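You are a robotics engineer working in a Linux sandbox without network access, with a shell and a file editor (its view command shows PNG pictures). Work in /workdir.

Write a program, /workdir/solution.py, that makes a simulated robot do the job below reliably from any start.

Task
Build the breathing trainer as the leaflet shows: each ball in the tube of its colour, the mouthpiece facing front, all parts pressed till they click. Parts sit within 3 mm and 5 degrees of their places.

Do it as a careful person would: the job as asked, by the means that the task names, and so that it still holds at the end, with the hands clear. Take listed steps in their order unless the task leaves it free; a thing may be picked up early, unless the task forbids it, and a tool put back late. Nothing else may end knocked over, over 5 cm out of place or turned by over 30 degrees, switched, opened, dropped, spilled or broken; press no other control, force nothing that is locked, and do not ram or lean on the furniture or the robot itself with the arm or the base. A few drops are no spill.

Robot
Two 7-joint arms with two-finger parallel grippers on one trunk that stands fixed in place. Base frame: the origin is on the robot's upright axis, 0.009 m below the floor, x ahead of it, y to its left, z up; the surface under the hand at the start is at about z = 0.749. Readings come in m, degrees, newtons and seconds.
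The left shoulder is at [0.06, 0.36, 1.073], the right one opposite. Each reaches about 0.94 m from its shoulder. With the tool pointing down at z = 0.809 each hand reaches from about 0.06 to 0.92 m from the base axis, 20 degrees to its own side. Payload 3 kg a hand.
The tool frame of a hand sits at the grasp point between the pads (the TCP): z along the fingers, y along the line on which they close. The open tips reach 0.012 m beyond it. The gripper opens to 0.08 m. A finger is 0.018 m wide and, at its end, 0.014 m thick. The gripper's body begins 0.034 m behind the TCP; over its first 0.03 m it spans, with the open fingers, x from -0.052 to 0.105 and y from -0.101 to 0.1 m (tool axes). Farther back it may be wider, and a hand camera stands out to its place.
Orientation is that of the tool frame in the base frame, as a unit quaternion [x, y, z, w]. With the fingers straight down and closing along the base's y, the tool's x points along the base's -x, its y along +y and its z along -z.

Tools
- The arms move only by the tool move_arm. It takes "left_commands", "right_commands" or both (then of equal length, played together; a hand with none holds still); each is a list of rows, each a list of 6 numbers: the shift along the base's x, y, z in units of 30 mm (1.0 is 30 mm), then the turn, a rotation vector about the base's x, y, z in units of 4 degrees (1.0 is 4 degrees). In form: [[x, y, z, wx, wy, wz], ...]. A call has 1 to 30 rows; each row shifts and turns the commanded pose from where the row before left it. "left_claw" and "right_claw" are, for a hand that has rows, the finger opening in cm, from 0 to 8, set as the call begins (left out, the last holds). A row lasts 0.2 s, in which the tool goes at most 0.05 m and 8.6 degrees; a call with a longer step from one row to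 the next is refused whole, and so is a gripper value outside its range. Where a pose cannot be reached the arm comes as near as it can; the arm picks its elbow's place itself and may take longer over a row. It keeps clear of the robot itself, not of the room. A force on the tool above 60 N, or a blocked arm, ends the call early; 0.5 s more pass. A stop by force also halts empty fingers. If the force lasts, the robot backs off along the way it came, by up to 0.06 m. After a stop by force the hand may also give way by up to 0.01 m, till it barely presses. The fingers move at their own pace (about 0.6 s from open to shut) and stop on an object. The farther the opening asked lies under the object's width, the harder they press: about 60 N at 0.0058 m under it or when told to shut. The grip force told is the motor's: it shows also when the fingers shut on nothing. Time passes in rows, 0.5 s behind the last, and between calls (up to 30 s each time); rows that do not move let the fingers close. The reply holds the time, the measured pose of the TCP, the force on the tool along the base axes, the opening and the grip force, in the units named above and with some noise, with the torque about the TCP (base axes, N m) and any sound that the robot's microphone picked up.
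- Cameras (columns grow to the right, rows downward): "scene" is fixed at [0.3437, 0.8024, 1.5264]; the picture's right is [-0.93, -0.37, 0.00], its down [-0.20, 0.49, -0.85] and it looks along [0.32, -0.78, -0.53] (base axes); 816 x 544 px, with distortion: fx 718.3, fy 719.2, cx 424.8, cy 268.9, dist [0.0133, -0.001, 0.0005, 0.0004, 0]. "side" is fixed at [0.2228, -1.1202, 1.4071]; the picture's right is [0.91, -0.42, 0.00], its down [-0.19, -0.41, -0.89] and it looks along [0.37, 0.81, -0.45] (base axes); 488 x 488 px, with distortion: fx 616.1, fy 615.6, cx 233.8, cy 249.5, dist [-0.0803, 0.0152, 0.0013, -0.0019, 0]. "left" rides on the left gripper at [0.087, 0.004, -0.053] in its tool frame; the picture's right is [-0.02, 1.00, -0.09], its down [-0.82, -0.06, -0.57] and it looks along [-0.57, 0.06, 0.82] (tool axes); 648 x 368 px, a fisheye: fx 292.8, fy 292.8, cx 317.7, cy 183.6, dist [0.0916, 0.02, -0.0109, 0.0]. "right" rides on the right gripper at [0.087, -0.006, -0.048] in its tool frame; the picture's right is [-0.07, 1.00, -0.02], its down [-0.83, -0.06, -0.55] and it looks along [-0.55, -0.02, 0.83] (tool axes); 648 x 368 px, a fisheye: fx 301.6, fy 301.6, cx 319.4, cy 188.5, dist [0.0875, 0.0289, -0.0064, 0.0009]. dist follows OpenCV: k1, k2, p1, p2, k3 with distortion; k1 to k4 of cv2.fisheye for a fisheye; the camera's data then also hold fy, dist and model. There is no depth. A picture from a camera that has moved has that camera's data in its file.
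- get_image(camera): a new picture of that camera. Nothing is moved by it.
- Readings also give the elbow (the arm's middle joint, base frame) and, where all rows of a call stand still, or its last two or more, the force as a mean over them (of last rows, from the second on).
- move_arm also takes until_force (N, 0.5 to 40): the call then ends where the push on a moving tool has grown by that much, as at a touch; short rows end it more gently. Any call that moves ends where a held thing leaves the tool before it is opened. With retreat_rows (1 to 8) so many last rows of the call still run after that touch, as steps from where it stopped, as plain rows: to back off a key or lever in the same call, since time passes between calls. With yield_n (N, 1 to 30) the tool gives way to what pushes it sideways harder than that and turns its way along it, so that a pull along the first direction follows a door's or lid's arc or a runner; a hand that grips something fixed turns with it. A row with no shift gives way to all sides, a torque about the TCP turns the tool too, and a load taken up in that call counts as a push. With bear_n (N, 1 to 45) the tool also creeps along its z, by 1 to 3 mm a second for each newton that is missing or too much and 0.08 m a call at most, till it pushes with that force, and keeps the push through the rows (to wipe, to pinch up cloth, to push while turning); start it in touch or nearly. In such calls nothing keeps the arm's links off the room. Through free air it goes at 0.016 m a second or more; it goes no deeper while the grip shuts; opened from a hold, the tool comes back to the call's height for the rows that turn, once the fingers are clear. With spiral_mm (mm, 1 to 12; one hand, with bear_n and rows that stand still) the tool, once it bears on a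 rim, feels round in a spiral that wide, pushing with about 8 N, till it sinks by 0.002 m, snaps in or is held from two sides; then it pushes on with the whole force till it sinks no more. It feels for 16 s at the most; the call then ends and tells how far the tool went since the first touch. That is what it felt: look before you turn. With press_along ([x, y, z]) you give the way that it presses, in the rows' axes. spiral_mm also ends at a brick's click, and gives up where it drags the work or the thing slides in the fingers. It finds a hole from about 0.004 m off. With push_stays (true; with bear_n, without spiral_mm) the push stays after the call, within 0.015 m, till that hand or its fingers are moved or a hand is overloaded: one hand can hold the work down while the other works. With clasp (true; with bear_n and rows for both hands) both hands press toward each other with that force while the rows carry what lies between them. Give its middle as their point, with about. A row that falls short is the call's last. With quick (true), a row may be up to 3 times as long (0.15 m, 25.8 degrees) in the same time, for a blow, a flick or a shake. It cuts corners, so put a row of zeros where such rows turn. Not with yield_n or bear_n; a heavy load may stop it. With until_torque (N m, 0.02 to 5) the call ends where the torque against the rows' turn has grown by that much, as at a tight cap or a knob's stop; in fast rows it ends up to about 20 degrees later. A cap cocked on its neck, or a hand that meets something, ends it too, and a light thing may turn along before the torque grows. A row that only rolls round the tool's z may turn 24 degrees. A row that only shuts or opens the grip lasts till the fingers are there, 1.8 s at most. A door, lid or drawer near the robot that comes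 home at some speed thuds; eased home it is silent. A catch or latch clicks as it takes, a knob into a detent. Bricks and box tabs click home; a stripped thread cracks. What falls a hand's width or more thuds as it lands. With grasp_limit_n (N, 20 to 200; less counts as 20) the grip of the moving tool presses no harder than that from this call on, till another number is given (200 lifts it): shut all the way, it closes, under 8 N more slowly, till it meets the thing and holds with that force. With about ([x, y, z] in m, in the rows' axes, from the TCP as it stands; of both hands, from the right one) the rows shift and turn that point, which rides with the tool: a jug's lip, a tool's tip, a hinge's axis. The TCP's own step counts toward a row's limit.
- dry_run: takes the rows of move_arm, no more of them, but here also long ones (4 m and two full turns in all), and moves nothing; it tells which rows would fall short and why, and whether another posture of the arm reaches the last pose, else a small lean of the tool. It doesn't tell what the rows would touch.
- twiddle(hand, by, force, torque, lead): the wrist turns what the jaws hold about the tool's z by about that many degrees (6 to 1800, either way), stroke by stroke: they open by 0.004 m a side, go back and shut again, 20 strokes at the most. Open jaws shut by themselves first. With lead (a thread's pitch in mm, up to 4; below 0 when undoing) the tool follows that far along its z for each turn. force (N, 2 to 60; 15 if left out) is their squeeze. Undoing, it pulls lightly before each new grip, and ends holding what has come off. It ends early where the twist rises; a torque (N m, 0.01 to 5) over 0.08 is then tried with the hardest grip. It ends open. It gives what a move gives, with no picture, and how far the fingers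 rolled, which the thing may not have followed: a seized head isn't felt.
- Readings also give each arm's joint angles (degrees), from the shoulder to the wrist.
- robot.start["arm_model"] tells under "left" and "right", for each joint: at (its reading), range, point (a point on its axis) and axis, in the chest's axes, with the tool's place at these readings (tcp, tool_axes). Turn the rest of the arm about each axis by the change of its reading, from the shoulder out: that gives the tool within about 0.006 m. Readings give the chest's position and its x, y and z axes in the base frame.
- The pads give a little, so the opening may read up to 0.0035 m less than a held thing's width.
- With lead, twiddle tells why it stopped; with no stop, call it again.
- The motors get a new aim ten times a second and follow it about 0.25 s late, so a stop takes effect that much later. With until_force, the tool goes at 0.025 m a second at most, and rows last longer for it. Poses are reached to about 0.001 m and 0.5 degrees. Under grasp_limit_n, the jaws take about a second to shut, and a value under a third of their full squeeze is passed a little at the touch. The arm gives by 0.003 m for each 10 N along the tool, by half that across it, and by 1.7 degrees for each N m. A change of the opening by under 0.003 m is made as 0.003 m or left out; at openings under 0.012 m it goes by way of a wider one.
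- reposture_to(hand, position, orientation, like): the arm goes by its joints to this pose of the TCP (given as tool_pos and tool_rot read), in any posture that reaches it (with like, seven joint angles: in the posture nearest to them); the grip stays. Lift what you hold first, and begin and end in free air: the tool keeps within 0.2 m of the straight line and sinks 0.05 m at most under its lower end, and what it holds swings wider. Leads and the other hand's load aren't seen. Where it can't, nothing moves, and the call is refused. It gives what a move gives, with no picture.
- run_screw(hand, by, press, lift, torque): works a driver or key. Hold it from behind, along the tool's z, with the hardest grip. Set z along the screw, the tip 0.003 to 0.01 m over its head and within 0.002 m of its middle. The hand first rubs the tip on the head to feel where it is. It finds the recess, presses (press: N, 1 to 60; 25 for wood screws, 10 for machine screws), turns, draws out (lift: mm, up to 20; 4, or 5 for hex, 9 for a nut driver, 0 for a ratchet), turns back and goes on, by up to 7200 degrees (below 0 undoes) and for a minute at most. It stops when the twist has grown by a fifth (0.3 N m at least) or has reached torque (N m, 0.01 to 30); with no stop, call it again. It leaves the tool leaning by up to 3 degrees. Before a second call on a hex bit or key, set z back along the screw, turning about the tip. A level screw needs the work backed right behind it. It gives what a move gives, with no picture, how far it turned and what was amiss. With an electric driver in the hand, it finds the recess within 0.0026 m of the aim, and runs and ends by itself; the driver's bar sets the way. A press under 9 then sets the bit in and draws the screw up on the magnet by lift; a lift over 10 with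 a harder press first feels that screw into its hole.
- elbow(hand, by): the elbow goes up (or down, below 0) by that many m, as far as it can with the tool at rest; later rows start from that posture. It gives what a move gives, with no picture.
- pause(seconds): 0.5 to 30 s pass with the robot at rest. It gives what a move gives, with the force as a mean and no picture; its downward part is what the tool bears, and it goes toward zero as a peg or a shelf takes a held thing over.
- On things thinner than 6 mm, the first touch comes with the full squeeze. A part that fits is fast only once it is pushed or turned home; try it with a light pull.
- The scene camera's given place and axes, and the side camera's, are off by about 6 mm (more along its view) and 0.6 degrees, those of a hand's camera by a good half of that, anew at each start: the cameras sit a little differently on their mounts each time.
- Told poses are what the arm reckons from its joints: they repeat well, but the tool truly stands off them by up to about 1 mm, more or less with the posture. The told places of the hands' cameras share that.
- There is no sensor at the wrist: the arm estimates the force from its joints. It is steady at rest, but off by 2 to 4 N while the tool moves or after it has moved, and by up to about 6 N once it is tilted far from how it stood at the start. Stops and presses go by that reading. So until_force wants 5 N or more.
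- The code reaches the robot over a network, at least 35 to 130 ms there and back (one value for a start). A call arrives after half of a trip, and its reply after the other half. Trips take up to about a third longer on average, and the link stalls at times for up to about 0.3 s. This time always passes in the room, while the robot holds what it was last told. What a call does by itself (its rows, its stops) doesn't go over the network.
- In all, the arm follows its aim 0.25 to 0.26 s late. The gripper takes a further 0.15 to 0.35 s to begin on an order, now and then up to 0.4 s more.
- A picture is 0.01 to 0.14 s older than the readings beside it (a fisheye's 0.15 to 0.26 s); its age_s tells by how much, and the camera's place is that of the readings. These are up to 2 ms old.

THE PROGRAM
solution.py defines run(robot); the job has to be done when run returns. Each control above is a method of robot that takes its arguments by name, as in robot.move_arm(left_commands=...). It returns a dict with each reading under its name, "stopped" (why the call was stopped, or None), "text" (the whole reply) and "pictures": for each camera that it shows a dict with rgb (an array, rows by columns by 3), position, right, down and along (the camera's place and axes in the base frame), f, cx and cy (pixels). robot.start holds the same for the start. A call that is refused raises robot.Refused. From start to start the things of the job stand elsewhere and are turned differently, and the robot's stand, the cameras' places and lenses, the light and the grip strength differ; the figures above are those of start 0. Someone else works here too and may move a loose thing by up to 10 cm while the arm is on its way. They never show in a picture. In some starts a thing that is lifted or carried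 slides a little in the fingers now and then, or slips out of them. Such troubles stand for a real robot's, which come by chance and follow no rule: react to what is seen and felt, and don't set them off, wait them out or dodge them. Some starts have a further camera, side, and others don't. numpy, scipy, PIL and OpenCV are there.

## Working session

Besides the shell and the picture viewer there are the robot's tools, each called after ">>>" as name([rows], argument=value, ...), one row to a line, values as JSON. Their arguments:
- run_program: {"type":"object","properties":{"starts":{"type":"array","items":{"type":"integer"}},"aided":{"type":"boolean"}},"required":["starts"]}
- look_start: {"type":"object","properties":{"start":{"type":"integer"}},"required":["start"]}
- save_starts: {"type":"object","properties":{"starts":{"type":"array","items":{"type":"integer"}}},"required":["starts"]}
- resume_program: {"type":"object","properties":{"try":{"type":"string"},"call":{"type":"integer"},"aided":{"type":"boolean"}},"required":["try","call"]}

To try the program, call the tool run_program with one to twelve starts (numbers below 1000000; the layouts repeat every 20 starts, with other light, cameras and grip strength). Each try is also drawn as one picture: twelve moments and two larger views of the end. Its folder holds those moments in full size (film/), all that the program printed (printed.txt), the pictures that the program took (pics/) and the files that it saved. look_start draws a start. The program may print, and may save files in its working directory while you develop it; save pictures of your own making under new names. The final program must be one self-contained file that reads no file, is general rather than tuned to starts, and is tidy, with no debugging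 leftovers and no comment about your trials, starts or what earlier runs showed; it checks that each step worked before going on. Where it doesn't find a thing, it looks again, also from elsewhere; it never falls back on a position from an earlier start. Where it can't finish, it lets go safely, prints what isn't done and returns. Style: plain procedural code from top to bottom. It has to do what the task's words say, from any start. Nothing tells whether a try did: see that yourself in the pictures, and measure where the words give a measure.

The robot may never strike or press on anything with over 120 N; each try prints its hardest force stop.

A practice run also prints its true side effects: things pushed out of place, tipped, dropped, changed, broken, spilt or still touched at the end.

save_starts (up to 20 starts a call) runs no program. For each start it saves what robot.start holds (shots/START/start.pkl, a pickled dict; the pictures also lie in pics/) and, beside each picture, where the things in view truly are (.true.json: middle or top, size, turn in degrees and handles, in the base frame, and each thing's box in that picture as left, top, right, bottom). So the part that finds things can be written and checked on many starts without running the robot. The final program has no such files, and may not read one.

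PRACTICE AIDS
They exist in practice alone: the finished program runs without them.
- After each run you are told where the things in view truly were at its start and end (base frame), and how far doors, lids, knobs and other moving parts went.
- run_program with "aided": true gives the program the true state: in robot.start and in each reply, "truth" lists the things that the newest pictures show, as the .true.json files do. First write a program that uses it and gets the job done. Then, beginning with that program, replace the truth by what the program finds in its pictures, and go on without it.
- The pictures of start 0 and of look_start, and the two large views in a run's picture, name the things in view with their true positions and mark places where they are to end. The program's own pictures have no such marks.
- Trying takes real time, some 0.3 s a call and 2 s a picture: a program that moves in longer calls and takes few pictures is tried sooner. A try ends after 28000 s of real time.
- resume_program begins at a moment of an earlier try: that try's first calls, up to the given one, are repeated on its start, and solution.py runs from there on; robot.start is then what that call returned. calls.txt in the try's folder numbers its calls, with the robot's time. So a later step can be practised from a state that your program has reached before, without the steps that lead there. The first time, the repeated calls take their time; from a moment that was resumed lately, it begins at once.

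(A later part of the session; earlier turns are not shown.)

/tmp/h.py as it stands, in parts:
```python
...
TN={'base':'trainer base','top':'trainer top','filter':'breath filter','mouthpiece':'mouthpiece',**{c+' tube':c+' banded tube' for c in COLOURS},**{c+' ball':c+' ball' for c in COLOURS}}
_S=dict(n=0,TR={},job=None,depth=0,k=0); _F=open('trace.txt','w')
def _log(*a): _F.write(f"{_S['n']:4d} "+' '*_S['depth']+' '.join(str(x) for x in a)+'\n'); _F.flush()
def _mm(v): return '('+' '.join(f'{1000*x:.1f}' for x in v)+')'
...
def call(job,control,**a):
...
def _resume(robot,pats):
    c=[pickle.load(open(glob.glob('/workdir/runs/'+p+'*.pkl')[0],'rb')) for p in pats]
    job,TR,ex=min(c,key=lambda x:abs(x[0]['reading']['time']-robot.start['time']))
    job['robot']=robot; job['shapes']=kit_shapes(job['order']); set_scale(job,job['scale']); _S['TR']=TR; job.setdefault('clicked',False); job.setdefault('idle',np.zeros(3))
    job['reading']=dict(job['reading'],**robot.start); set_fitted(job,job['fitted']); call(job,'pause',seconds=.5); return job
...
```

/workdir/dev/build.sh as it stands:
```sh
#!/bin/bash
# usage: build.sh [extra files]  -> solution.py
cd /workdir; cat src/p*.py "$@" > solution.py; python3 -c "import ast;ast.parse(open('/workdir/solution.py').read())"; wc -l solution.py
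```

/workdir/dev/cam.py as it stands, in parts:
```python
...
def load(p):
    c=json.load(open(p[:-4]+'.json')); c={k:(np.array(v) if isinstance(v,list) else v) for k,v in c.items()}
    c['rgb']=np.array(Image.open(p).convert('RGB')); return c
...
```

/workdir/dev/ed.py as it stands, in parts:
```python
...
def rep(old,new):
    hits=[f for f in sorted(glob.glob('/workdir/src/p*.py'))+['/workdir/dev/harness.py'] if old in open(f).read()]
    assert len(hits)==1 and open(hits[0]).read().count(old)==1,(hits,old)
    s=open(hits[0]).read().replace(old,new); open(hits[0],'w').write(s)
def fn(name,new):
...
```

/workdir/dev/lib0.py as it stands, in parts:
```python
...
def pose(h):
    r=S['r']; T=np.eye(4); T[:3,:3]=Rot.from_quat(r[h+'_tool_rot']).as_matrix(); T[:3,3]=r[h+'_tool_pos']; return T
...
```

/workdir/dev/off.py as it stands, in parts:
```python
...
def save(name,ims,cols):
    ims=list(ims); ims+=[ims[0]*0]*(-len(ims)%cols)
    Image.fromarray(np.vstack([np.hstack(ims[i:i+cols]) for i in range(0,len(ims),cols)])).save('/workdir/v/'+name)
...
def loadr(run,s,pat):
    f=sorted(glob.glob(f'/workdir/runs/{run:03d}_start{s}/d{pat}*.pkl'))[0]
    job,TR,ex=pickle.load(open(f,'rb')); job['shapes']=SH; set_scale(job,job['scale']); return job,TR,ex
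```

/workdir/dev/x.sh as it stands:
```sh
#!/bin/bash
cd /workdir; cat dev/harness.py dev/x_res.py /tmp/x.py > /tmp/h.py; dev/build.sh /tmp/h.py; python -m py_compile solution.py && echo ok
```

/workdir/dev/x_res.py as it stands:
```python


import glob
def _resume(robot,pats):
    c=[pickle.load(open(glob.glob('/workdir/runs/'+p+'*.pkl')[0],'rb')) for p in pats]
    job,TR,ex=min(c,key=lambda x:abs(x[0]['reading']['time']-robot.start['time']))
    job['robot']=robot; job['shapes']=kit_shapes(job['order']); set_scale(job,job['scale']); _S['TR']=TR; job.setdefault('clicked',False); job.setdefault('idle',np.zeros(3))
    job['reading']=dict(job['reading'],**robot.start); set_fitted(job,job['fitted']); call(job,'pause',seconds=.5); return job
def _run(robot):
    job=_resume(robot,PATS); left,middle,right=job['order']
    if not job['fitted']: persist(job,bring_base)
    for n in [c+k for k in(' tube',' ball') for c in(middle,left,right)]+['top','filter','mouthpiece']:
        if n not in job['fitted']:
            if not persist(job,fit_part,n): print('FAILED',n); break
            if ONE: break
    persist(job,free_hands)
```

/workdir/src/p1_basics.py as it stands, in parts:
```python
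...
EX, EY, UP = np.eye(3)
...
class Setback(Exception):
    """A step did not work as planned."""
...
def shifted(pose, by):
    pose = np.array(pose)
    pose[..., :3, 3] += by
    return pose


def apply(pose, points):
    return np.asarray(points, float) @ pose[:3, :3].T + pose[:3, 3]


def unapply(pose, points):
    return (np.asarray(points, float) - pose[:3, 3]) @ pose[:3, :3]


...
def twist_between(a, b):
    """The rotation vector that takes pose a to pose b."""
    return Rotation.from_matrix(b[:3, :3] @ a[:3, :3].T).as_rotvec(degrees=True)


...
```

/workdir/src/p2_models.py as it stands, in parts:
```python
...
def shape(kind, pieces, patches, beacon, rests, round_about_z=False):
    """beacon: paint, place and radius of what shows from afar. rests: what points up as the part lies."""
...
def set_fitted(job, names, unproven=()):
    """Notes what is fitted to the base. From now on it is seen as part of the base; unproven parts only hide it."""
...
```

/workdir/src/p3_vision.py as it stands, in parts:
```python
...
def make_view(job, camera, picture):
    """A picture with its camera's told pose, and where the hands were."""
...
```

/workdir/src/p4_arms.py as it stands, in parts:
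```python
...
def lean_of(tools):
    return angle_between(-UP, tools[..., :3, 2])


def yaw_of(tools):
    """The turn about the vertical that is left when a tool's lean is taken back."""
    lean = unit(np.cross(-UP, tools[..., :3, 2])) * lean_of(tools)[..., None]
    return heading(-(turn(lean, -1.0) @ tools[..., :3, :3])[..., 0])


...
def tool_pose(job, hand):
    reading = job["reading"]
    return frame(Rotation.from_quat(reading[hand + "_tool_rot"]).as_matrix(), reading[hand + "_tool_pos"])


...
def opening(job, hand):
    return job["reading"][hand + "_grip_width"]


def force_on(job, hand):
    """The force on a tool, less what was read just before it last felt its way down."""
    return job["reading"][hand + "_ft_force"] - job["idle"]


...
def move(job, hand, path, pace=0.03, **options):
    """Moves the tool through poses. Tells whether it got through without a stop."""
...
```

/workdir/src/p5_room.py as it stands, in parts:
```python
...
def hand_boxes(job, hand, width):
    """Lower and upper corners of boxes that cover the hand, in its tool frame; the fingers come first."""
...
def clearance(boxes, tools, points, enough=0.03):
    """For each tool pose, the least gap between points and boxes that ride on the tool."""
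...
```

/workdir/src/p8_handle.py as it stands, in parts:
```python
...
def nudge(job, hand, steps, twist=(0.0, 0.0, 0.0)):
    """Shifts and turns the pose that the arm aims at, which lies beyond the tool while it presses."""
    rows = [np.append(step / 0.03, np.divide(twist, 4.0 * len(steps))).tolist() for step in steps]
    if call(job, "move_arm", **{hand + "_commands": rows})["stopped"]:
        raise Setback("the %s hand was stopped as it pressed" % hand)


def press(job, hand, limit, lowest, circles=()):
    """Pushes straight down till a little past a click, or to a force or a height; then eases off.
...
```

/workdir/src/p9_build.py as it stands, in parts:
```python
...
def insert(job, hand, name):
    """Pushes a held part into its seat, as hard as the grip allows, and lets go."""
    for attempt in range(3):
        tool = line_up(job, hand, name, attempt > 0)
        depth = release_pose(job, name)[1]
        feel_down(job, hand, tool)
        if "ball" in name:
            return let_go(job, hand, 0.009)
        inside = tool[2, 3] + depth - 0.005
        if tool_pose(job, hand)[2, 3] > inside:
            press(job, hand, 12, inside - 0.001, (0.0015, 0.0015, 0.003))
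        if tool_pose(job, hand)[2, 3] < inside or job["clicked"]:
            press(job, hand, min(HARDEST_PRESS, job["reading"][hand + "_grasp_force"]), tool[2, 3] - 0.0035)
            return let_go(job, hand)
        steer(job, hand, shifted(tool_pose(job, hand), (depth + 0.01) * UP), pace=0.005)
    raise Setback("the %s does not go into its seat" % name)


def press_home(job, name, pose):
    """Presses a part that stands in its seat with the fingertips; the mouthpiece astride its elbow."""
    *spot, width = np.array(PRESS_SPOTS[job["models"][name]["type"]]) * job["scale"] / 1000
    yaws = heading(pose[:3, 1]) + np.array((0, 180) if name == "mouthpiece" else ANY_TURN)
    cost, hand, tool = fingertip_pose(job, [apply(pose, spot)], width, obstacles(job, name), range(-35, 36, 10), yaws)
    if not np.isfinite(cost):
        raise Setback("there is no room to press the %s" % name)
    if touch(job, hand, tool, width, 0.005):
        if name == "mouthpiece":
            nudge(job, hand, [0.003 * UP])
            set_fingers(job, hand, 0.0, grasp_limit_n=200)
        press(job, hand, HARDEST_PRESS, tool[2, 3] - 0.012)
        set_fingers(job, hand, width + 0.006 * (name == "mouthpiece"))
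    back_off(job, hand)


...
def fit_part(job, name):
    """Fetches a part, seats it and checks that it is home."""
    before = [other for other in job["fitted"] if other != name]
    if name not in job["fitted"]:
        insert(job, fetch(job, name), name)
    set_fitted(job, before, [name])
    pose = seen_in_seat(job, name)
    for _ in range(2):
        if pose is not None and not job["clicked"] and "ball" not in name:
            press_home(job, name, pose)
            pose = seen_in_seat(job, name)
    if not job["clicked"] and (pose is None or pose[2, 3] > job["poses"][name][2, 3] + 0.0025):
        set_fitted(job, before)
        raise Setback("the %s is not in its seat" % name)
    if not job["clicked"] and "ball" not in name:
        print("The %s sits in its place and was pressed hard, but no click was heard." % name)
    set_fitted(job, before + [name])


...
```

View /workdir/runs/023_start12/film.png

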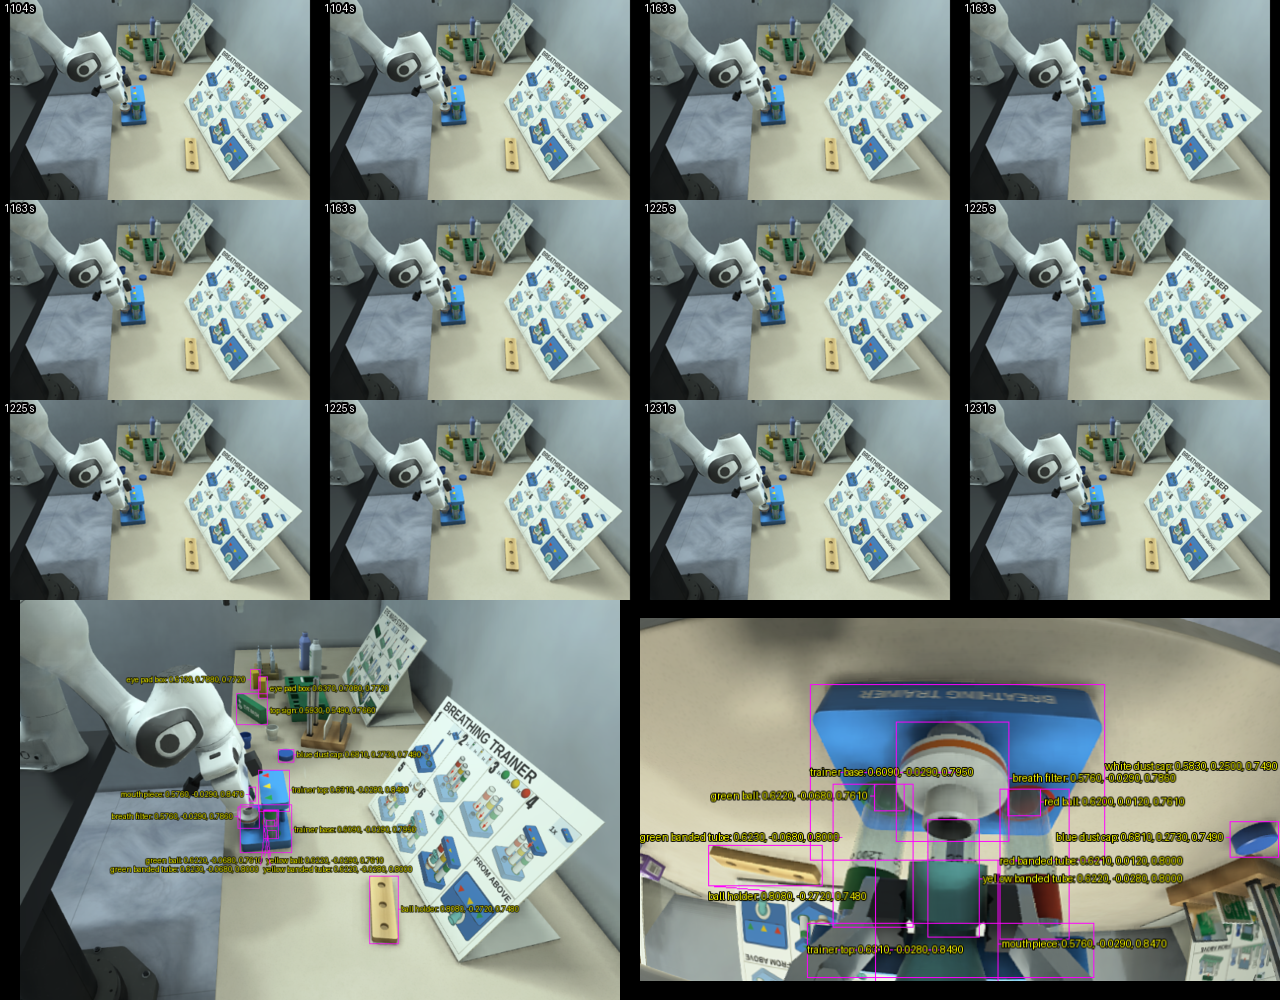

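```bash
cd /workdir && cat dev/off.py; cat runs/023_start12/pics/774_right.json | head -c 900; ls runs/023_start12 runs/019_start12 | head -40
```

```text
import pickle,time,sys,glob; sys.path.insert(0,"/workdir/dev")
for f in sorted(glob.glob('/workdir/src/p*.py')): exec(compile(open(f).read(),f,'exec'))
import cam
def offjob(start,pics):
    job=dict(reading=start,clicks=0,arms={h:read_arm(start,h) for h in HANDS},mounts={h:np.eye(4) for h in HANDS},gains={},poses={},bench=0.74,shapes=SH,lenses={})
    set_scale(job,1.0)
    for h in HANDS: job['lenses'][h]=np.linalg.inv(tool_pose(job,h))@make_view(job,h,pics[h])['told']
    return job
SH=kit_shapes(COLOURS)
TN={'base':'trainer base','top':'trainer top','filter':'breath filter','mouthpiece':'mouthpiece',**{c+' tube':c+' banded tube' for c in COLOURS},**{c+' ball':c+' ball' for c in COLOURS}}
def draw(job,view,name,pose,n=260,half=None,txt=''):
    C=camera_pose(job,view); c=dict(view,position=C[:3,3],right=C[:3,0],down=C[:3,1],along=C[:3,2]); m=job['models'][name]
    im,pr=cam.zoom(c,apply(pose,m['middle']),half or m['radius']*1.15+.004,n,up=C[:3,1] if view['camera'] in HANDS else UP)
    for q in pr(outline(job,view,name,pose)[1]): cv2.circle(im,tuple(int(v*16) for v in q),10,(255,0,255),-1,cv2.LINE_AA,4)
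    cv2.putText(im,txt,(2,12),0,.42,(255,255,0),1); return im
def loadlog(s):
    job,groups,cal,TR=pickle.load(open(sorted(glob.glob(f'/workdir/runs/01[012]_start{s}/log.pkl'))[-1],'rb'))
    job['shapes']=SH; set_scale(job,job['scale']); return job,groups,cal,TR
def cloudpic(job,P,res=.0022):
    im=np.zeros((int(.75/res),int(1.45/res),3),np.uint8); P=P[np.argsort(P[:,2])]
    r=((1.15-P[:,0])/res).astype(int); c=((.68-P[:,1])/res).astype(int); ok=(r>=0)&(r<im.shape[0])&(c>=0)&(c<im.shape[1])
    col=cv2.applyColorMap((np.sqrt(np.clip((P[:,2]-job['bench'])/.3,0,1))*255).astype(np.uint8)[None],cv2.COLORMAP_TURBO)[0][:,::-1]
    im[r[ok],c[ok]]=col[ok]; d=cv2.dilate(im,np.ones((2,2))); return np.where(im.any(2,keepdims=True),im,d)
def loadcal(s):
    job,groups,cal,TR,Ps=pickle.load(open(f'/workdir/v/cal{s}.pkl','rb')); job['shapes']=SH; set_scale(job,job['scale']); return job,groups,cal,TR,Ps
LOGS=[0,1,2,3,5,7,9,11,13,14,16]
import json,os
from PIL import Image
def loadd(run,pat):
    f=sorted(glob.glob(f'/workdir/runs/{run:03d}_*/d{pat}*.pkl'))[0]
    job,TR,ex=pickle.load(open(f,'rb')); job['shapes']=SH; set_scale(job,job['scale']); return job,TR,ex
def runviews(run,job):
    out=[]
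    for f in sorted(glob.glob(f'/workdir/runs/{run:03d}_*/pics/*.json'),key=lambda f:int(os.path.basename(f).split('_')[0])):
        n,c=os.path.basename(f)[:-5].split('_')
        if int(n)==0 or c not in HANDS: continue
        p=json.load(open(f)); p['rgb']=np.array(Image.open(f[:-4]+'png').convert('RGB')); v=make_view(job,c,p)
        v['hands']={c:(v['told']@np.linalg.inv(job['lenses'][c]),.08)}; v['n']=int(n); out.append(v)
        if len(out)>=runviews.limit: break
    return out
runviews.limit=40
def save(name,ims,cols):
    ims=list(ims); ims+=[ims[0]*0]*(-len(ims)%cols)
    Image.fromarray(np.vstack([np.hstack(ims[i:i+cols]) for i in range(0,len(ims),cols)])).save('/workdir/v/'+name)
np.set_printoptions(precision=3,suppress=True,linewidth=160,legacy='1.25')
def loadr(run,s,pat):
    f=sorted(glob.glob(f'/workdir/runs/{run:03d}_start{s}/d{pat}*.pkl'))[0]
    job,TR,ex=pickle.load(open(f,'rb')); job['shapes']=SH; set_scale(job,job['scale']); return job,TR,ex
{"position": [0.4796, -0.0276, 0.8444], "right": [-0.0394, 0.9986, -0.0343], "down": [0.5587, 0.0504, 0.8279], "along": [0.8285, 0.0134, -0.5599], "f": 287.3, "cx": 327.6, "cy": 191.2, "fy": 287.3, "dist": [0.1366, 0.0244, -0.0106, 0.0005], "model": "fisheye", "age_s": 0.224}runs/019_start12:
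calls.txt
d0011_inspect_mouthpiece.pkl
d0011_plan_mouthpiece.pkl
d0024_hold_mouthpiece.pkl
d0030_hold_mouthpiece.pkl
d0066_seated_mouthpiece.pkl
d0102_seated_mouthpiece.pkl
d0137_exc.pkl
d0137_seated_mouthpiece.pkl
d0156_inspect_base.pkl
d0176_inspect_mouthpiece.pkl
d0176_plan_mouthpiece.pkl
d0194_hold_mouthpiece.pkl
d0199_hold_mouthpiece.pkl
d0215_exc.pkl
d0220_exc.pkl
d0225_exc.pkl
d0230_exc.pkl
d0235_exc.pkl
d0240_exc.pkl
d0245_exc.pkl
film
film.png
pics
printed.txt
solution.py
trace.txt

runs/023_start12:
calls.txt
film
film.png
pics
printed.txt
solution.py
trace.txt
```

```bash
cd /workdir && cat > /tmp/a.py <<'EOF'
exec(open('/workdir/dev/off.py').read())
job,TR,ex=loadr(19,12,'0030')
p=json.load(open('runs/023_start12/pics/774_right.json')); p['rgb']=np.array(Image.open('runs/023_start12/pics/774_right.png').convert('RGB')); v=make_view(job,'right',p)
T=v['told']@np.linalg.inv(job['lenses']['right']); print(T,lean_of(T),yaw_of(T))
T[:3,3]=(.5794,-.0302,.8252)
print('grasp',np.linalg.inv(job['held']['right']['pose']))
low,high=hand_boxes(job,'right',.027)
for n in ['top','filter','yellow tube','red tube']:
    P=apply(job['poses'][n],np.vstack([job['models'][n]['skin'],job['models'][n]['at']]))
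    print(n,[round(1000*clearance((low[k:k+1],high[k:k+1]),[T],P,.05)[0],1) for k in range(len(low))])
P=apply(job['poses']['top'],job['models']['top']['corners']); print(P.min(0),P.max(0))
e=np.array([P[:,0].min(),-.03,P[:,2].max()]); print('edge in tool',1000*unapply(T,e))
P=apply(job['poses']['filter'],job['models']['filter']['corners']); print(P.min(0),P.max(0), TR['breath filter'], TR['mouthpiece'])
ims=[np.array(Image.open(f).convert('RGB')) for f in sorted(glob.glob('runs/023_start12/film/*'))[2:8:4]]
print(ims[0].shape); h,w=ims[0].shape[:2]
save('a.png',[cv2.resize(i[int(.28*h):int(.68*h),int(.28*w):int(.5*w)],None,fx=4,fy=4,interpolation=cv2.INTER_CUBIC) for i in ims],2)
EOF
python /tmp/a.py
```

```text
[[-0.938 -0.004  0.348  0.579]
 [-0.003  1.     0.003 -0.03 ]
 [-0.348  0.002 -0.938  0.826]
 [ 0.     0.     0.     1.   ]] 20.361794014749407 0.18676149198593966
grasp [[ 0.001 -1.     0.001  0.   ]
 [-0.939 -0.001  0.345 -0.001]
 [-0.345 -0.001 -0.939  0.019]
 [ 0.     0.     0.     1.   ]]
top [23.5, 23.1, 26.9, 23.6, 23.3, 27.1, 24.2, 50.0, 14.0, 50.0, 50.0, 50.0, 50.0]
filter [5.9, 25.7, 39.0, 5.7, 25.6, 38.9, 50.0, 50.0, 50.0, 50.0, 50.0, 50.0, 50.0]
yellow tube [23.1, 30.4, 34.3, 23.1, 30.4, 34.3, 32.8, 50.0, 24.3, 50.0, 50.0, 50.0, 50.0]
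red tube [22.6, 27.8, 31.6, 49.6, 50.0, 50.0, 32.8, 50.0, 27.7, 50.0, 50.0, 50.0, 50.0]
[ 0.608 -0.089  0.841] [0.662 0.029 0.857]
edge in tool [-38.046   0.158 -20.159]
[ 0.558 -0.053  0.764] [ 0.602 -0.008  0.808] {'name': 'breath filter', 'centre': [0.58, -0.03, 0.786], 'size': [0.045, 0.045, 0.045], 'yaw': -52.0, 'tilt': 0, 'foot_top_z': [0.764, 0.808], 'n': 30} {'name': 'mouthpiece', 'centre': [0.552, -0.03, 0.861], 'size': [0.027, 0.043, 0.048], 'yaw': -90.0, 'tilt': 0, 'foot_top_z': [0.837, 0.885], 'n': 30}
(400, 640, 3)
```

View /workdir/v/a.png

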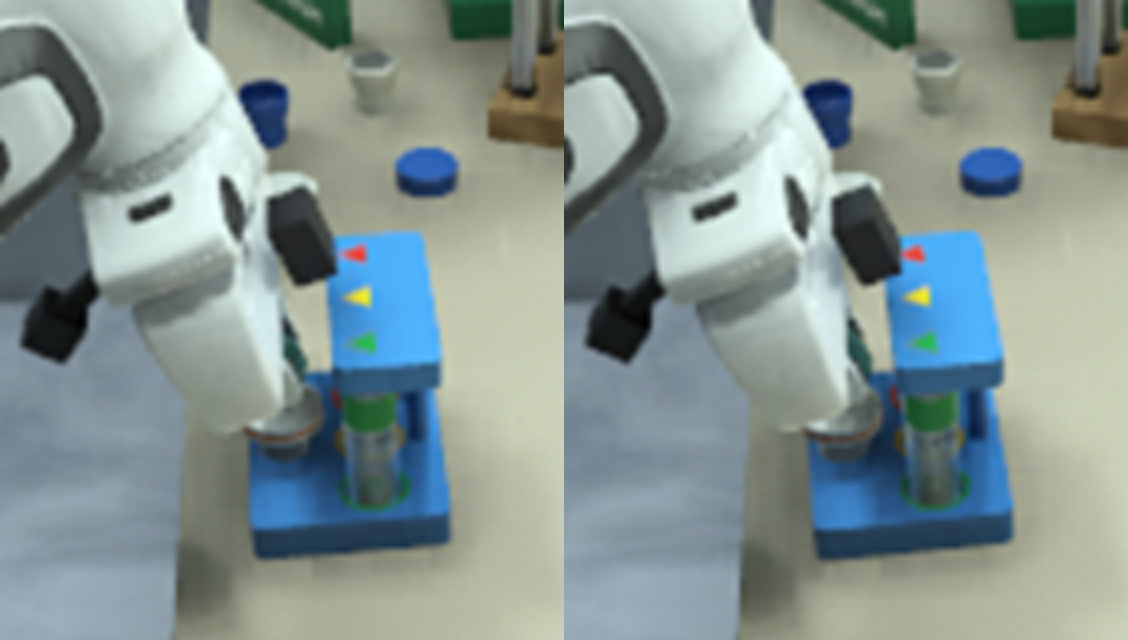

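```bash
cd /workdir && cat > /tmp/x.py <<'EOF'
def _state(job,h,n,T,tag=''):
    call(job,'get_image',camera=h); t=_S['TR'][TN[n]]; f=_S['TR']['breath filter']
    _log(tag,_mm((tool_pose(job,h)-T)[:3,3]),twist_between(T,tool_pose(job,h)).round(1),force_on(job,h).round(0),np.round(job['reading'][h+'_ft_torque'],2),t['centre'],t['tilt'],f['centre'],f['tilt'],opening(job,h))
def run(robot):
    job=_resume(robot,['019_start12/d0030']); h='right'; n='mouthpiece'
    tool=tool_pose(job,h); tool[:3,3]=(.5792,-.0303,.8148); _log(job['reading'][h+'_grasp_force'])
    for off in [(-.5,0),(-.5,-.6),(-.5,.6),(-1,0),(-.5,0)]:
        T=shifted(tool,np.array([*off,0])/1000)
        move(job,h,[shifted(T,.016*UP)],pace=.005); move(job,h,[shifted(T,.015*UP)],pace=.005)
        job['idle']=np.array(job['reading'][h+'_ft_force']); move(job,h,[shifted(T,.003*UP)],pace=.0005,until_force=5); _state(job,h,n,tool,'touch')
    _n=nudge
    def nn(job,h,*a): _n(job,h,*a); _state(job,h,n,tool)
    globals()['nudge']=nn
    press(job,h,42,tool[2,3]-.0035)
EOF
dev/x.sh
```

```text
2237 solution.py
ok
```

>>> resume_program(try="019_start12", call=711, aided=true)

```text
start 12: the program ran to its end; ended at 1149 s after 53 calls; force stops 0; side effects: bt mouthpiece is still touched; picture: runs/024_start12/film.png
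truly, at the start (base frame, m): trainer base middle [0.854, 0.12, 0.795], turned 8.0 degrees; red ball middle [0.783, -0.326, 0.764], turned 22.0 degrees; yellow ball middle [0.818, -0.226, 0.761], turned -102.0 degrees; green ball middle [0.808, -0.272, 0.761], turned -102.0 degrees; red banded tube middle [0.721, 0.149, 0.755], turned 71.0 degrees; yellow banded tube middle [0.821, -0.106, 0.79], turned -65.0 degrees; green banded tube middle [0.695, -0.144, 0.755], turned -155.0 degrees; trainer top middle [0.603, 0.132, 0.75], turned 50.0 degrees; breath filter middle [0.692, -0.238, 0.764], turned 38.0 degrees; mouthpiece middle [0.631, -0.339, 0.765], turned -71.0 degrees; white dust cap middle [0.583, 0.25, 0.749], turned -80.0 degrees; blue eye cup middle [0.571, 0.344, 0.761], turned -78.0 degrees; blue dust cap middle [0.681, 0.273, 0.749], turned -128.0 degrees; grooved post middle [0.759, 0.35, 0.829], turned -111.0 degrees; white eye cup middle [0.651, 0.383, 0.761], turned -56.0 degrees; ball holder middle [0.808, -0.272, 0.748], turned -102.0 degrees
truly, at the end (base frame, m): trainer base middle [0.613, -0.03, 0.795], turned -90.0 degrees; red ball middle [0.625, 0.01, 0.761], turned -4.0 degrees; yellow ball middle [0.625, -0.031, 0.761], turned -102.0 degrees; green ball middle [0.626, -0.07, 0.761], turned 18.0 degrees; red banded tube middle [0.626, 0.01, 0.8], turned 70.0 degrees; yellow banded tube middle [0.626, -0.03, 0.8], turned -125.0 degrees; green banded tube middle [0.626, -0.07, 0.8], turned -70.0 degrees; trainer top middle [0.635, -0.03, 0.849], turned -90.0 degrees; breath filter middle [0.58, -0.03, 0.786], turned -52.0 degrees; mouthpiece middle [0.572, -0.03, 0.819], turned -90.0 degrees; white dust cap middle [0.583, 0.25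, 0.749], turned -80.0 degrees; top sign middle [0.593, 0.549, 0.766], turned -60.0 degrees; blue dust cap middle [0.681, 0.273, 0.749], turned -128.0 degrees; eye pad box middle [0.637, 0.708, 0.772], turned -97.0 degrees; ball holder middle [0.808, -0.272, 0.748], turned -102.0 degrees; eye pad box middle [0.613, 0.788, 0.772], turned -81.0 degrees
```

```bash
cd /workdir; cut -c1-180 runs/024_start12/trace.txt
```

```text
   1 29.6
   4 stopped row 14 (right hand): the force on the tool changed by as much as was  (578.4 -30.2 825.0)
   5 touch (-0.8 0.1 10.2) [0. 0. 0.] [ 0. -0.  2.] [-0.06 -0.13  0.11] [0.571, -0.03, 0.829] 1 [0.58, -0.03, 0.786] 0 0.0264
   8 stopped row 14 (right hand): the force on the tool changed by as much as was  (578.4 -30.1 825.4)
   9 touch (-0.8 0.2 10.6) [0. 0. 0.] [ 0. -1.  3.] [ 0.01 -0.2   0.14] [0.571, -0.03, 0.829] 1 [0.58, -0.03, 0.786] 0 0.0264
  12 stopped row 11 (right hand): the force on the tool changed by as much as was  (579.3 -29.7 826.5)
  13 touch (0.1 0.6 11.7) [-0.   0.1  0. ] [ 0.  1. -0.] [-0.08 -0.18  0.09] [0.572, -0.03, 0.83] 1 [0.58, -0.03, 0.786] 0 0.0264
  16 stopped row 12 (right hand): the force on the tool changed by as much as was  (578.1 -30.1 825.8)
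  17 touch (-1.1 0.2 11.0) [0. 0. 0.] [ 3. -0.  1.] [ 0.02 -0.02  0.21] [0.571, -0.03, 0.83] 1 [0.579, -0.03, 0.786] 0 0.0264
  20 stopped row 14 (right hand): the force on the tool changed by as much as was  (579.0 -30.1 825.2)
  21 touch (-0.2 0.2 10.4) [0. 0. 0.] [-0. -1.  1.] [ 0.17 -0.12  0.13] [0.572, -0.03, 0.829] 0 [0.579, -0.03, 0.786] 0 0.0264
  23   (-0.2 0.4 10.1) [ 0.   0.  -0.1] [-1. -1.  4.] [ 0.13 -0.12  0.13] [0.572, -0.03, 0.829] 0 [0.579, -0.03, 0.786] 0 0.0264
  25   (-0.3 0.3 9.7) [ 0.2 -0.1 -0.1] [-2. -0.  8.] [ 0.14 -0.1   0.09] [0.572, -0.03, 0.828] 0 [0.579, -0.03, 0.786] 0 0.0264
  27   (-0.4 0.1 8.9) [-0.2 -0.2  0.4] [-2. -0.  9.] [ 0.07 -0.07  0.09] [0.572, -0.03, 0.828] 1 [0.579, -0.03, 0.786] 0 0.0264
  29   (-0.2 0.0 8.6) [ 0.2  0.  -0.1] [-1. -1. 12.] [ 0.07 -0.22  0.12] [0.572, -0.03, 0.827] 0 [0.579, -0.03, 0.786] 0 0.0264
  31   (-0.6 0.0 5.8) [-0.1 -0.2 -0. ] [-1. -1. 11.] [ 0.11 -0.18  0.15] [0.571, -0.03, 0.825] 0 [0.579, -0.03, 0.786] 0 0.0264
  33   (-0.5 0.0 5.8) [-0.1 -0.2 -0. ] [-5. -2. 17.] [ 0.09 -0.14  0.15] [0.572, -0.03, 0.825] 0 [0.579, -0.03, 0.786] 0 0.0264
  35   (-0.5 0.0 5.4) [ 0.2 -0.2 -0.1] [-3. -2. 19.] [ 0.05 -0.16  0.22] [0.572, -0.03, 0.824] 0 [0.579, -0.03, 0.786] 0 0.0264
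  37   (-0.4 0.3 5.0) [-0.1 -0.1 -0.1] [-2. -2. 20.] [ 0.14 -0.14  0.22] [0.572, -0.03, 0.824] 0 [0.579, -0.03, 0.786] 0 0.0264
  39   (-0.3 0.3 4.5) [0.1 0.1 0.2] [-1. -0. 25.] [0.   0.01 0.08] [0.572, -0.03, 0.824] 1 [0.579, -0.03, 0.786] 0 0.0264
  41   (-0.3 0.3 4.5) [0.2 0.1 0.2] [-1. -2. 27.] [-0.05 -0.03  0.11] [0.572, -0.03, 0.824] 1 [0.579, -0.03, 0.786] 0 0.0264
  42  heard snap [0, 21]
  43   (-0.9 0.3 -1.2) [ 0.1 -0.1 -0.1] [-3. -1. 21.] [-0.03 -0.23  0.21] [0.572, -0.03, 0.819] 0 [0.58, -0.03, 0.786] 0 0.0267
  45   (-0.9 0.3 -1.3) [ 0.1 -0.3  0. ] [-2.  1. 21.] [-0.01 -0.24  0.1 ] [0.572, -0.03, 0.819] 0 [0.58, -0.03, 0.786] 0 0.0267
  47   (-0.8 0.4 -1.3) [-0.1 -0.2 -0. ] [-4.  0. 24.] [ 0.1  -0.42  0.04] [0.572, -0.03, 0.819] 0 [0.58, -0.03, 0.786] 0 0.0267
  49   (-0.9 0.4 -1.3) [-0.1 -0.2 -0. ] [-2.  0. 25.] [ 0.06 -0.41  0.06] [0.572, -0.03, 0.819] 0 [0.58, -0.03, 0.786] 0 0.0267
  51   (-1.0 0.3 -1.4) [0.1 0.  0. ] [-3.  0. 28.] [-0.19 -0.46  0.03] [0.572, -0.03, 0.819] 0 [0.58, -0.03, 0.786] 0 0.0267
  53   (-1.0 0.3 -1.3) [ 0.  -0.1 -0. ] [ 0.  0. -1.] [ 0.   -0.13  0.04] [0.572, -0.03, 0.819] 0 [0.58, -0.03, 0.786] 0 0.0267
  53 press -> limit 42 above lowest 2.2 f -1 
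```

```bash
cd /workdir && for s in 10 11 12 13 14 15; do echo == $s; awk '/fit_part filter/{exit} 1' runs/016_start$s/trace.txt | grep -A5 'line_up ->' | grep -E 'line_up ->|stopped|heard|press ->|spiral' | sed -E 's/row [0-9]+ .*\(([0-9.-]+) ([0-9.-]+) ([0-9.]+)\)/\3/; s/line_up -> (left|right)\([0-9.-]+ [0-9.-]+ ([0-9.]+)\).*/\nLU \2/; s/ +/ /g; s/press -> limit//; s/above lowest//' | tr -d '\n' | sed 's/LU/\nLU/g' | cut -c1-150; echo; done
```

```text
== 10
 360 
LU 841.1 367 heard snap [-2, 33] 373  50.0  3.9 f 4  423 
LU 842.0 424 stopped 843.5 433 heard snap [41, 2] 438  50.0  3.5 f 1  482 
LU 841.3 492 heard snap [40, 2] 497  50.0  4.0 f 2  546 
LU 870.2 548 heard thud [-2, 2] 594 
LU 871.4 596 heard thud [-1, 2] 640 
LU 870.7 642 heard thud [0, 0] 686 
LU 859.4 687 stopped 865.1 695  12  0.7 f 1  701 heard snap [-1, 30] 706  50.0  4.8 f 2 

== 11
 471 
LU 825.3 472 stopped 837.8 476  12  -1.3 f -0  481 heard snap [0, 16] 486  50.0  4.1 f 3  537 
LU 842.3 540 heard snap [17, 0] 545  50.0  4.2 f 8  619 
LU 841.7 620 stopped 855.7 625  12  -1.3 f 0  630 heard snap [18, 0] 636  50.0  4.1 f 0  686 
LU 870.7 688 heard thud [0, 0] 732 
LU 870.6 734 heard thud [1, 1] 778 
LU 870.6 780 heard thud [0, 0] 824 
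LU 859.9 825 stopped 868.6 832  12  6.5 f 2  855 
LU 860.0 856 stopped 862.1 862 heard snap [0, 30] 869  50.0  4.0 f 2 

== 12
 274 
LU 836.1 278 heard snap [2, 18] 283  50.0  3.5 f 3  333 
LU 835.8 336 heard snap [15, 0] 339  50.0  4.1 f 5  392 
LU 821.0 396 heard snap [2, 26] 400  50.0  3.8 f 10  446 
LU 865.2 448 heard thud [1, 0] 492 
LU 863.5 494 heard thud [0, 0] 538 
LU 865.0 540 heard thud [0, 1] 589 
LU 854.2 593 heard snap [21, 0] 598  50.0  4.0 f 6 

== 13
 360 
LU 846.4 361 stopped 858.0 365  12  -1.9 f 0  373 heard snap [30, -1] 380  50.0  3.4 f 2 

== 14
 360 
LU 863.9 368 heard snap [1, 33] 374  50.0  3.5 f 4  426 
LU 842.9 427 stopped 844.7 436 heard snap [45, 1] 440  50.0  3.6 f 4  485 
LU 843.6 486 stopped 845.8 494 heard snap [42, 2] 499  50.0  3.9 f 3  548 
LU 873.7 550 heard thud [2, 1] 596 
LU 875.1 598 heard thud [0, 2] 644 
LU 873.2 646 heard thud [2, 1] 819 
LU 861.2 823 heard snap [3, 18] 829  50.0  5.1 f 5 

== 15
 366 
LU 841.2 367 stopped 842.8 371 heard snap [1, 22] 377  50.0  3.7 f 4  451 
LU 841.5 456 heard snap [1, 20] 464  50.0  3.8 f 1  873 
LU 841.6 878 heard snap [22, -1] 883  50.0  4.0 f 5  932 
LU 870.5 934 heard thud [2, -2] 977 
LU 870.5 979 heard thud [2, 0]1022 
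LU 870.21024 heard thud [1, 0]1071 
LU 862.01075 heard snap [17, -2]1081  50.0  3.7 f 4 
```

```bash
cd /workdir && cat dev/ed.py && cat > /tmp/e.py <<'EOF'
exec(open('/workdir/dev/ed.py').read())
fn('nudge','''def nudge(job, hand, step, twist=(0.0, 0.0, 0.0), count=1):
    """Shifts and turns the pose that the arm aims at, which lies beyond a pressing tool. Tells whether it went."""
    rows = [(np.append(step / 0.03, np.divide(twist, 4.0)) / count).tolist()] * count
    return not call(job, "move_arm", **{hand + "_commands": rows})["stopped"]
''')
fn('press','''def press(job, hand, limit, lowest):
    """Pushes straight down till a little past a click, or to a force or a height; then eases off.

    The arm bends under the push, so its sideways force and its turn are taken out as it goes."""
    start, aimed, turned = tool_pose(job, hand), np.zeros(3), np.zeros(3)
    tool, force = start, force_on(job, hand)
    while tool[2, 3] > lowest and force[2] < limit and aimed[2] > -0.06:
        step = 0.00015 * force + 0.3 * (start - tool)[:3, 3]
        step[2] = -np.clip((limit - force[2]) / 5000, 0.001, 0.002)
        twist = 0.7 * twist_between(tool, start)
        if not nudge(job, hand, step, twist):
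            return
        aimed, turned, tool, force = aimed + step, turned + twist, tool_pose(job, hand), force_on(job, hand)
        if job["clicked"]:
            limit = min(limit, force[2] + 3)
    nudge(job, hand, (tool - start)[:3, 3] - aimed, twist_between(start, tool) - turned, 6)
''')
rep('''            press(job, hand, 12, inside - 0.001, (0.0015, 0.0015, 0.003))
''','''            press(job, hand, 20 + 6 * attempt, inside - 0.001)
''')
rep('nudge(job, hand, [0.003 * UP])','nudge(job, hand, 0.003 * UP)')
rep('''    if not job["clicked"] and (pose is None or pose[2, 3] > job["poses"][name][2, 3] + 0.0025):
        set_fitted(job, before)
        raise Setback("the %s is not in its seat" % name)
    if not job["clicked"] and "ball" not in name:
''','''    if not job["clicked"] and pose is None:
        set_fitted(job, before)
        raise Setback("the %s is not in its seat" % name)
    if not job["clicked"] and pose[2, 3] > job["poses"][name][2, 3] + 0.0025:
        raise Setback("the %s does not go home" % name)
    if not job["clicked"] and "ball" not in name:
''')
EOF
python /tmp/e.py; cat src/p6*.py
```

```text
import glob
def rep(old,new):
    hits=[f for f in sorted(glob.glob('/workdir/src/p*.py'))+['/workdir/dev/harness.py'] if old in open(f).read()]
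    assert len(hits)==1 and open(hits[0]).read().count(old)==1,(hits,old)
    s=open(hits[0]).read().replace(old,new); open(hits[0],'w').write(s)
def fn(name,new):
    import re
    for f in sorted(glob.glob('/workdir/src/p*.py')):
        s=open(f).read(); m=re.search(r'^def '+name+r'\(.*?(?=^\S|\Z)',s.replace('def '+name+'(','def '+name+'(',1),re.S|re.M) if False else re.search(r'^def '+name+r'\([^\n]*\n(?:(?: [^\n]*)?\n)*',s,re.M)
        if m:
            body=new.strip('\n'); end=m.end()==len(s)
            s=s[:m.start()]+(body+('\n' if end else '\n\n\n') if body else '')+s[m.end():]
            open(f,'w').write(s.rstrip('\n')+'\n'); return
    raise KeyError(name)


# ---------------------------------------------------------------- looking

STATIONS = (((0.54, 0.44, 1.03), -10), ((0.55, 0.16, 1.03), -10), ((0.69, 0.09, 1.02), 2), ((0.70, 0.34, 1.02), 0))
SURE = {"base": 0.5, "top": 0.55, "tube": 0.51, "ball": 0.6, "filter": 0.5, "mouthpiece": 0.55}  # merits


def viewpoints(job, hand, point, distance):
    """Free tool poses from which a hand's camera sees a point: poses, directions to the camera and costs."""
    lens, tools, costs = job["lenses"][hand], [], []
    for yaw in range(0, 360, 20):
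        for pitch in range(-30, 46, 15):
            rotation = tool_rotation(yaw, pitch)
            for aside, stretch in ((0, 1), (0, 1.35), (-0.4, 1), (0.4, 1), (0, 1.8)):
                target = apply(lens, unit([aside, -0.05, 1]) * distance * stretch)
                tools.append(frame(rotation, point - rotation @ target))
                costs.append(abs(aside) + 1.5 * (stretch - 1) + abs(pitch) / 150)
    tools, boxes = np.array(tools), hand_boxes(job, hand, 0.08)
    joints, strain = inverse(job, hand, tools)
    costs = np.where(lowest_point(boxes, tools) > job["bench"] + 0.05, strain + costs, np.inf)
    tools, joints, costs = (values[np.isfinite(costs)] for values in (tools, joints, costs))
    sights, free = unit((tools @ lens)[:, :3, 3] - point), np.ones(len(tools), bool)
    for weight, points in [(0.7, obstacles(job))] + [(3.0, arm_points(job, holder)) for holder in job["held"]]:
        points = thinned(points, 0.01)
        gaps = np.minimum(clearance(boxes, tools, points, 0.045), arm_clearance(job, hand, joints, points))
        free &= gaps > 0.025
        costs += weight * ramp(gaps, 0.045, 0.0)
        around = points[np.abs(np.linalg.norm(points - point, axis=1) - 0.14) < 0.08] - point
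        costs += weight * (unit(around) @ sights.T > np.cos(np.radians(10))).any(0)
    costs += np.abs(angle_between(sights, UP) - 35) / 40
    return tools[free], sights[free], costs[free]


def look(job, point, count, distance=0.2, hands=HANDS, side=(0.0, 0.0, 0.0)):
    """Pictures of a point from unlike directions, best from one side, by the hand that gets the best ones."""
    tours = []
    for hand in hands:
        tools, sights, costs = viewpoints(job, hand, point, distance)
        costs, chosen = costs - sights @ side, []
        total = 2 * np.linalg.norm(tool_pose(job, hand)[:3, 3] - point)
        for _ in range(count if len(tools) else 0):
            chosen.append(costs.argmin())
            total += costs.min()
            costs = costs + 1.5 * ramp(angle_between(sights, sights[chosen[-1]]), 55, 0)
        if chosen:
            rolls = inverse(job, hand, tools[chosen])[0][:, 6]
            order = np.argsort(rolls * np.sign(rolls.mean() - joint_angles(job, hand)[6]))
            tours.append((total, hand, tools[chosen][order]))
    if not tours:
        return []
    _, hand, tools = cheapest(*tours)
    park(job, OTHER[hand])
    views = []
    for tool in tools:
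        travel(job, hand, tool)
        if opening(job, hand) < 0.07:
            set_fingers(job, hand, 0.08)
        views.append(take_picture(job, hand))
    return views


def peek(job, hand, point, across=(0.0, 0.0, 0.0)):
    """Up to two pictures of a point, best across a direction, past the other arm, which stays where it is."""
    tools, sights, costs = viewpoints(job, hand, point, 0.22)
    costs, views = costs - sights @ (SIDE[hand] * EY - UP) + 3 * (sights @ across) ** 2, []
    set_fingers(job, hand, 0.08)
    for _ in range(min(10, len(tools))):
        k = costs.argmin()
        costs += 1.5 * ramp(angle_between(sights, sights[k]), 55, 0)
        way = [tool_pose(job, hand)] + way_to(job, hand, tools[k])
        if in_reach(job, hand, way + [tools[k]]):
            follow(job, hand, way, tools[k])
            views.append(take_picture(job, hand))
            move(job, hand, way[::-1], 0.04)
        if len(views) == 2:
            break
    return views


def sweep(job, offsets):
    """Pictures of the whole bench from above: at each station, one for each offset."""
    groups = []
    for hand in HANDS:
        park(job, OTHER[hand])
        for station, pitch in STATIONS:
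            groups.append([])
            for offset in offsets:
                travel(job, hand, frame(tool_rotation(0, pitch), np.add(station, offset) * [1, SIDE[hand], 1]))
                groups[-1].append(take_picture(job, hand))
    return groups


def inspect(job, name, lead):
    """Looks closely where a part may be, and follows it if it shows nearby. Gives merit, pose and pictures."""
    model = job["models"][name]
    for _ in range(3):
        set_pose(job, name, lead)
        aim = middle_of(job, name) - 0.03 * UP * (name == "base")
        views = look(job, aim, 2, 0.23 if name == "base" else 0.18)
        found = best_first([rated(job, name, lead, views)] + search(job, name, views, aim))
        if found[0][0] < SURE[model["type"]]:
            views += look(job, aim, 2, 0.27, side=2 * UP)
            found = best_first([rated(job, name, found[0][1], views)] + search(job, name, views, aim)
                               + (search_tumbled(job, name, views, aim) if name != "base" else []))
        merit, lead = found[0]
        if merit < 0.25 or np.linalg.norm(apply(lead, model["middle"]) - middle_of(job, name)) < 0.03:
            break
    return merit, lead, views


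def leads_to(job, name, last):
    """Poses at which a part may be: where it was last, then what ever wider looks suggest."""
    middle = job["models"][name]["middle"]
    if last is not None:
        yield last
    for wide in (False, True, True) if last is not None else (True, True):
        job["poses"] = {other: pose for other, pose in job["poses"].items() if other != name or name == "base"}
        if wide:
            views = sum(sweep(job, [job["dice"].uniform((-0.06, -0.06, 0), (0.02, 0.06, 0.02))]), [])
        else:
            views = look(job, np.append(last[:2, 3], job["bench"]), 4, 0.3)
        tried = []
        for merit, pose in search(job, name, views):
            place = apply(pose, middle)
            if merit > 0.3 and len(tried) < 2 and all(np.linalg.norm(place - other) > 0.05 for other in tried):
                tried.append(place)
                yield pose


def locate(job, name):
    """Finds a part that stands or lies loose. Gives the pictures that show it."""
    sure, last = SURE[job["models"][name]["type"]], job["poses"].get(name)
    best = (sure - 0.08, last, [])
    for lead in leads_to(job, name, last):
        best = best_first([best, inspect(job, name, lead)])[0]
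        if best[0] > sure - 0.04:
            break
    if best[1] is not None:
        set_pose(job, name, best[1])
    if not best[2]:
        raise Setback("the %s is not to be seen" % name)
    clear_clutter(job, name)
    return best[2]


# ---------------------------------------------------------------- surveying the bench

def crowded(points, count, radius):
    return points[cKDTree(points).query(points, count + 1)[0][:, -1] < radius]


def clutter_near(job, name, margin):
    near = np.linalg.norm(job["clutter"] - middle_of(job, name), axis=1) < job["models"][name]["radius"] + margin
    near[near] = gap_to(job, name, job["clutter"][near]) < margin
    return near


def clear_clutter(job, name):
    """Takes a part's own points out of the clutter."""
    job["clutter"] = job["clutter"][~clutter_near(job, name, 0.009)]


def map_clutter(job, clouds):
    """Keeps the stereo points that are on no part as obstacles, and the outline of the bench's proven area."""
    clouds = [cloud[(cloud[:, 2] > job["bench"] + 0.007) & (cloud[:, 0] > 0.42)] for cloud in clouds]
    points = np.vstack(clouds)
    witnesses = sum(cKDTree(cloud).query(points)[0] < 0.006 for cloud in clouds)
    job["clutter"] = thinned(np.vstack([points[witnesses > 1]] + [crowded(cloud, 6, 0.012) for cloud in clouds]), 0.004)
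    for name in job["poses"]:
        clear_clutter(job, name)
    tops = crowded(crowded(job["clutter"], 4, 0.012), 14, 0.025) - 0.004 * UP
    columns = np.vstack([tops - depth * UP for depth in np.arange(0, 0.3, 0.012)])
    job["clutter"] = np.vstack([thinned(columns[columns[:, 2] > job["bench"]], 0.006), np.zeros(3)])
    feet = obstacles(job)
    job["area"] = ConvexHull(feet[np.abs(feet[:, 2] - job["bench"] - 0.02) < 0.01, :2]).equations


def within_bench(job, points):
    """How far points lie inside the area on which things were seen to stand."""
    return -(points[..., :2] @ job["area"][:, :2].T + job["area"][:, 2]).max(-1)


def free_spots(job, points, radius, count, near):
    """Places on the bench in easy reach, with room of about a radius to some points."""
    spots = grid_at(job["bench"])[::3, ::3].reshape(-1, 3)
    room = cKDTree(points[:, :2]).query(spots[:, :2])[0] - radius
    reach = reach_to(job, spots)
    costs = 2 * ramp(room, 0.05, 0) + 2 * ramp(reach, 0.64, 0.8) + 2 * np.linalg.norm(spots - near, axis=1)
    costs[(room < 0.008) | (reach > 0.8) | (within_bench(job, spots) < radius)] = np.inf
    chosen = []
    while len(chosen) < count and np.isfinite(costs.min()):
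        chosen.append((costs.min(), spots[costs.argmin()]))
        costs[np.linalg.norm(spots - chosen[-1][1], axis=1) < 0.06] = np.inf
    return chosen


def feel_bench(job):
    """Measures the bench's height with a fingertip. Tells whether that worked."""
    for _, spot in free_spots(job, obstacles(job), 0.03, 8, np.array([0.62, 0.0, job["bench"]])):
        cost, hand, tool = fingertip_pose(job, [spot], 0.0, obstacles(job), (0,))
        if np.isfinite(cost):
            touched = touch(job, hand, tool, 0.0, 0.015)
            height = tool_pose(job, hand)[2, 3] - FINGER_TIP
            steer(job, hand, shifted(tool, 0.05 * UP))
            if touched and abs(height - job["bench"]) < 0.008:
                job["bench"] = height
                return True
    return False


def socket_colours(job, views):
    """The order of the colours of the base's rings."""
    rings = np.array([circle(18.3, DECK, x, ROW_Y) for x in (-PITCH, 0, PITCH)]) * job["scale"] / 1000
    seen = np.hstack([colours_at(job, view, project(job, view, apply(job["poses"]["base"], rings))) for view in views])
    match = {colour: paint_match(seen, PAINT[colour]).mean(1) for colour in COLOURS}
    return max(permutations(COLOURS), key=lambda order: sum(match[colour][k] for k, colour in enumerate(order)))


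def calibrate_on_base(job, rise):
    """Calibrates with pictures of the base from all round, near and far, during which it stood still."""
    mounts, scale, bench = dict(job["mounts"]), job["scale"], job["bench"]
    for _ in range(3):
        aim = apply(job["poses"]["base"], 0.03 * UP)
        views = sum((look(job, aim, count, distance, [hand])
                     for hand in HANDS for count, distance in ((2, 0.34), (3, 0.2))), [])
        for _, pose in search(job, "base", views[-5:])[:1]:
            set_pose(job, "base", shifted(pose, (bench - pose[2, 3]) * UP))
            calibrate(job, views, (12, 10, 7, 4, 3, 2, 2), rise)
        if min(agreement(job, "base", job["poses"]["base"], [view]) for view in views) > 0.42:
            return views
        job.update(mounts=dict(mounts), bench=bench)
        set_scale(job, scale)
        locate(job, "base")
    return locate(job, "base")


def map_bench(job, groups):
    """Notes the parts and the clutter that groups of pictures show."""
    views = [group[0] for group in groups]
    job["poses"] = {}
    for name in job["models"]:
        for merit, pose in search(job, name, views)[:1]:
            if merit > 0.3 or name == "base":
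                set_pose(job, name, pose)
    map_clutter(job, [apply(camera_pose(job, group[0]), stereo_points(job, group)) for group in groups])


def survey(job):
    """Maps the bench, finds the parts, and measures the kit, the bench's height and the cameras' seats."""
    groups = sweep(job, [(0, 0, 0), (-0.04, 0, 0), (0, 0.04, 0)])
    views = [group[0] for group in groups]
    balance_colours(job, views)
    found = search(job, "base", views)
    if not found:
        raise Setback("the base is not to be seen")
    job["poses"] = {"base": found[0][1]}
    calibrate(job, views, (8, 8, 6, 4, 3), 0.02)
    map_bench(job, groups)
    close = calibrate_on_base(job, 1e-6 if feel_bench(job) else 0.02)
    job["order"] = socket_colours(job, close)
    job["shapes"] = kit_shapes(job["order"])
    set_scale(job, job["scale"])
    base = job["poses"]["base"]
    map_bench(job, groups)
    set_pose(job, "base", base)
```

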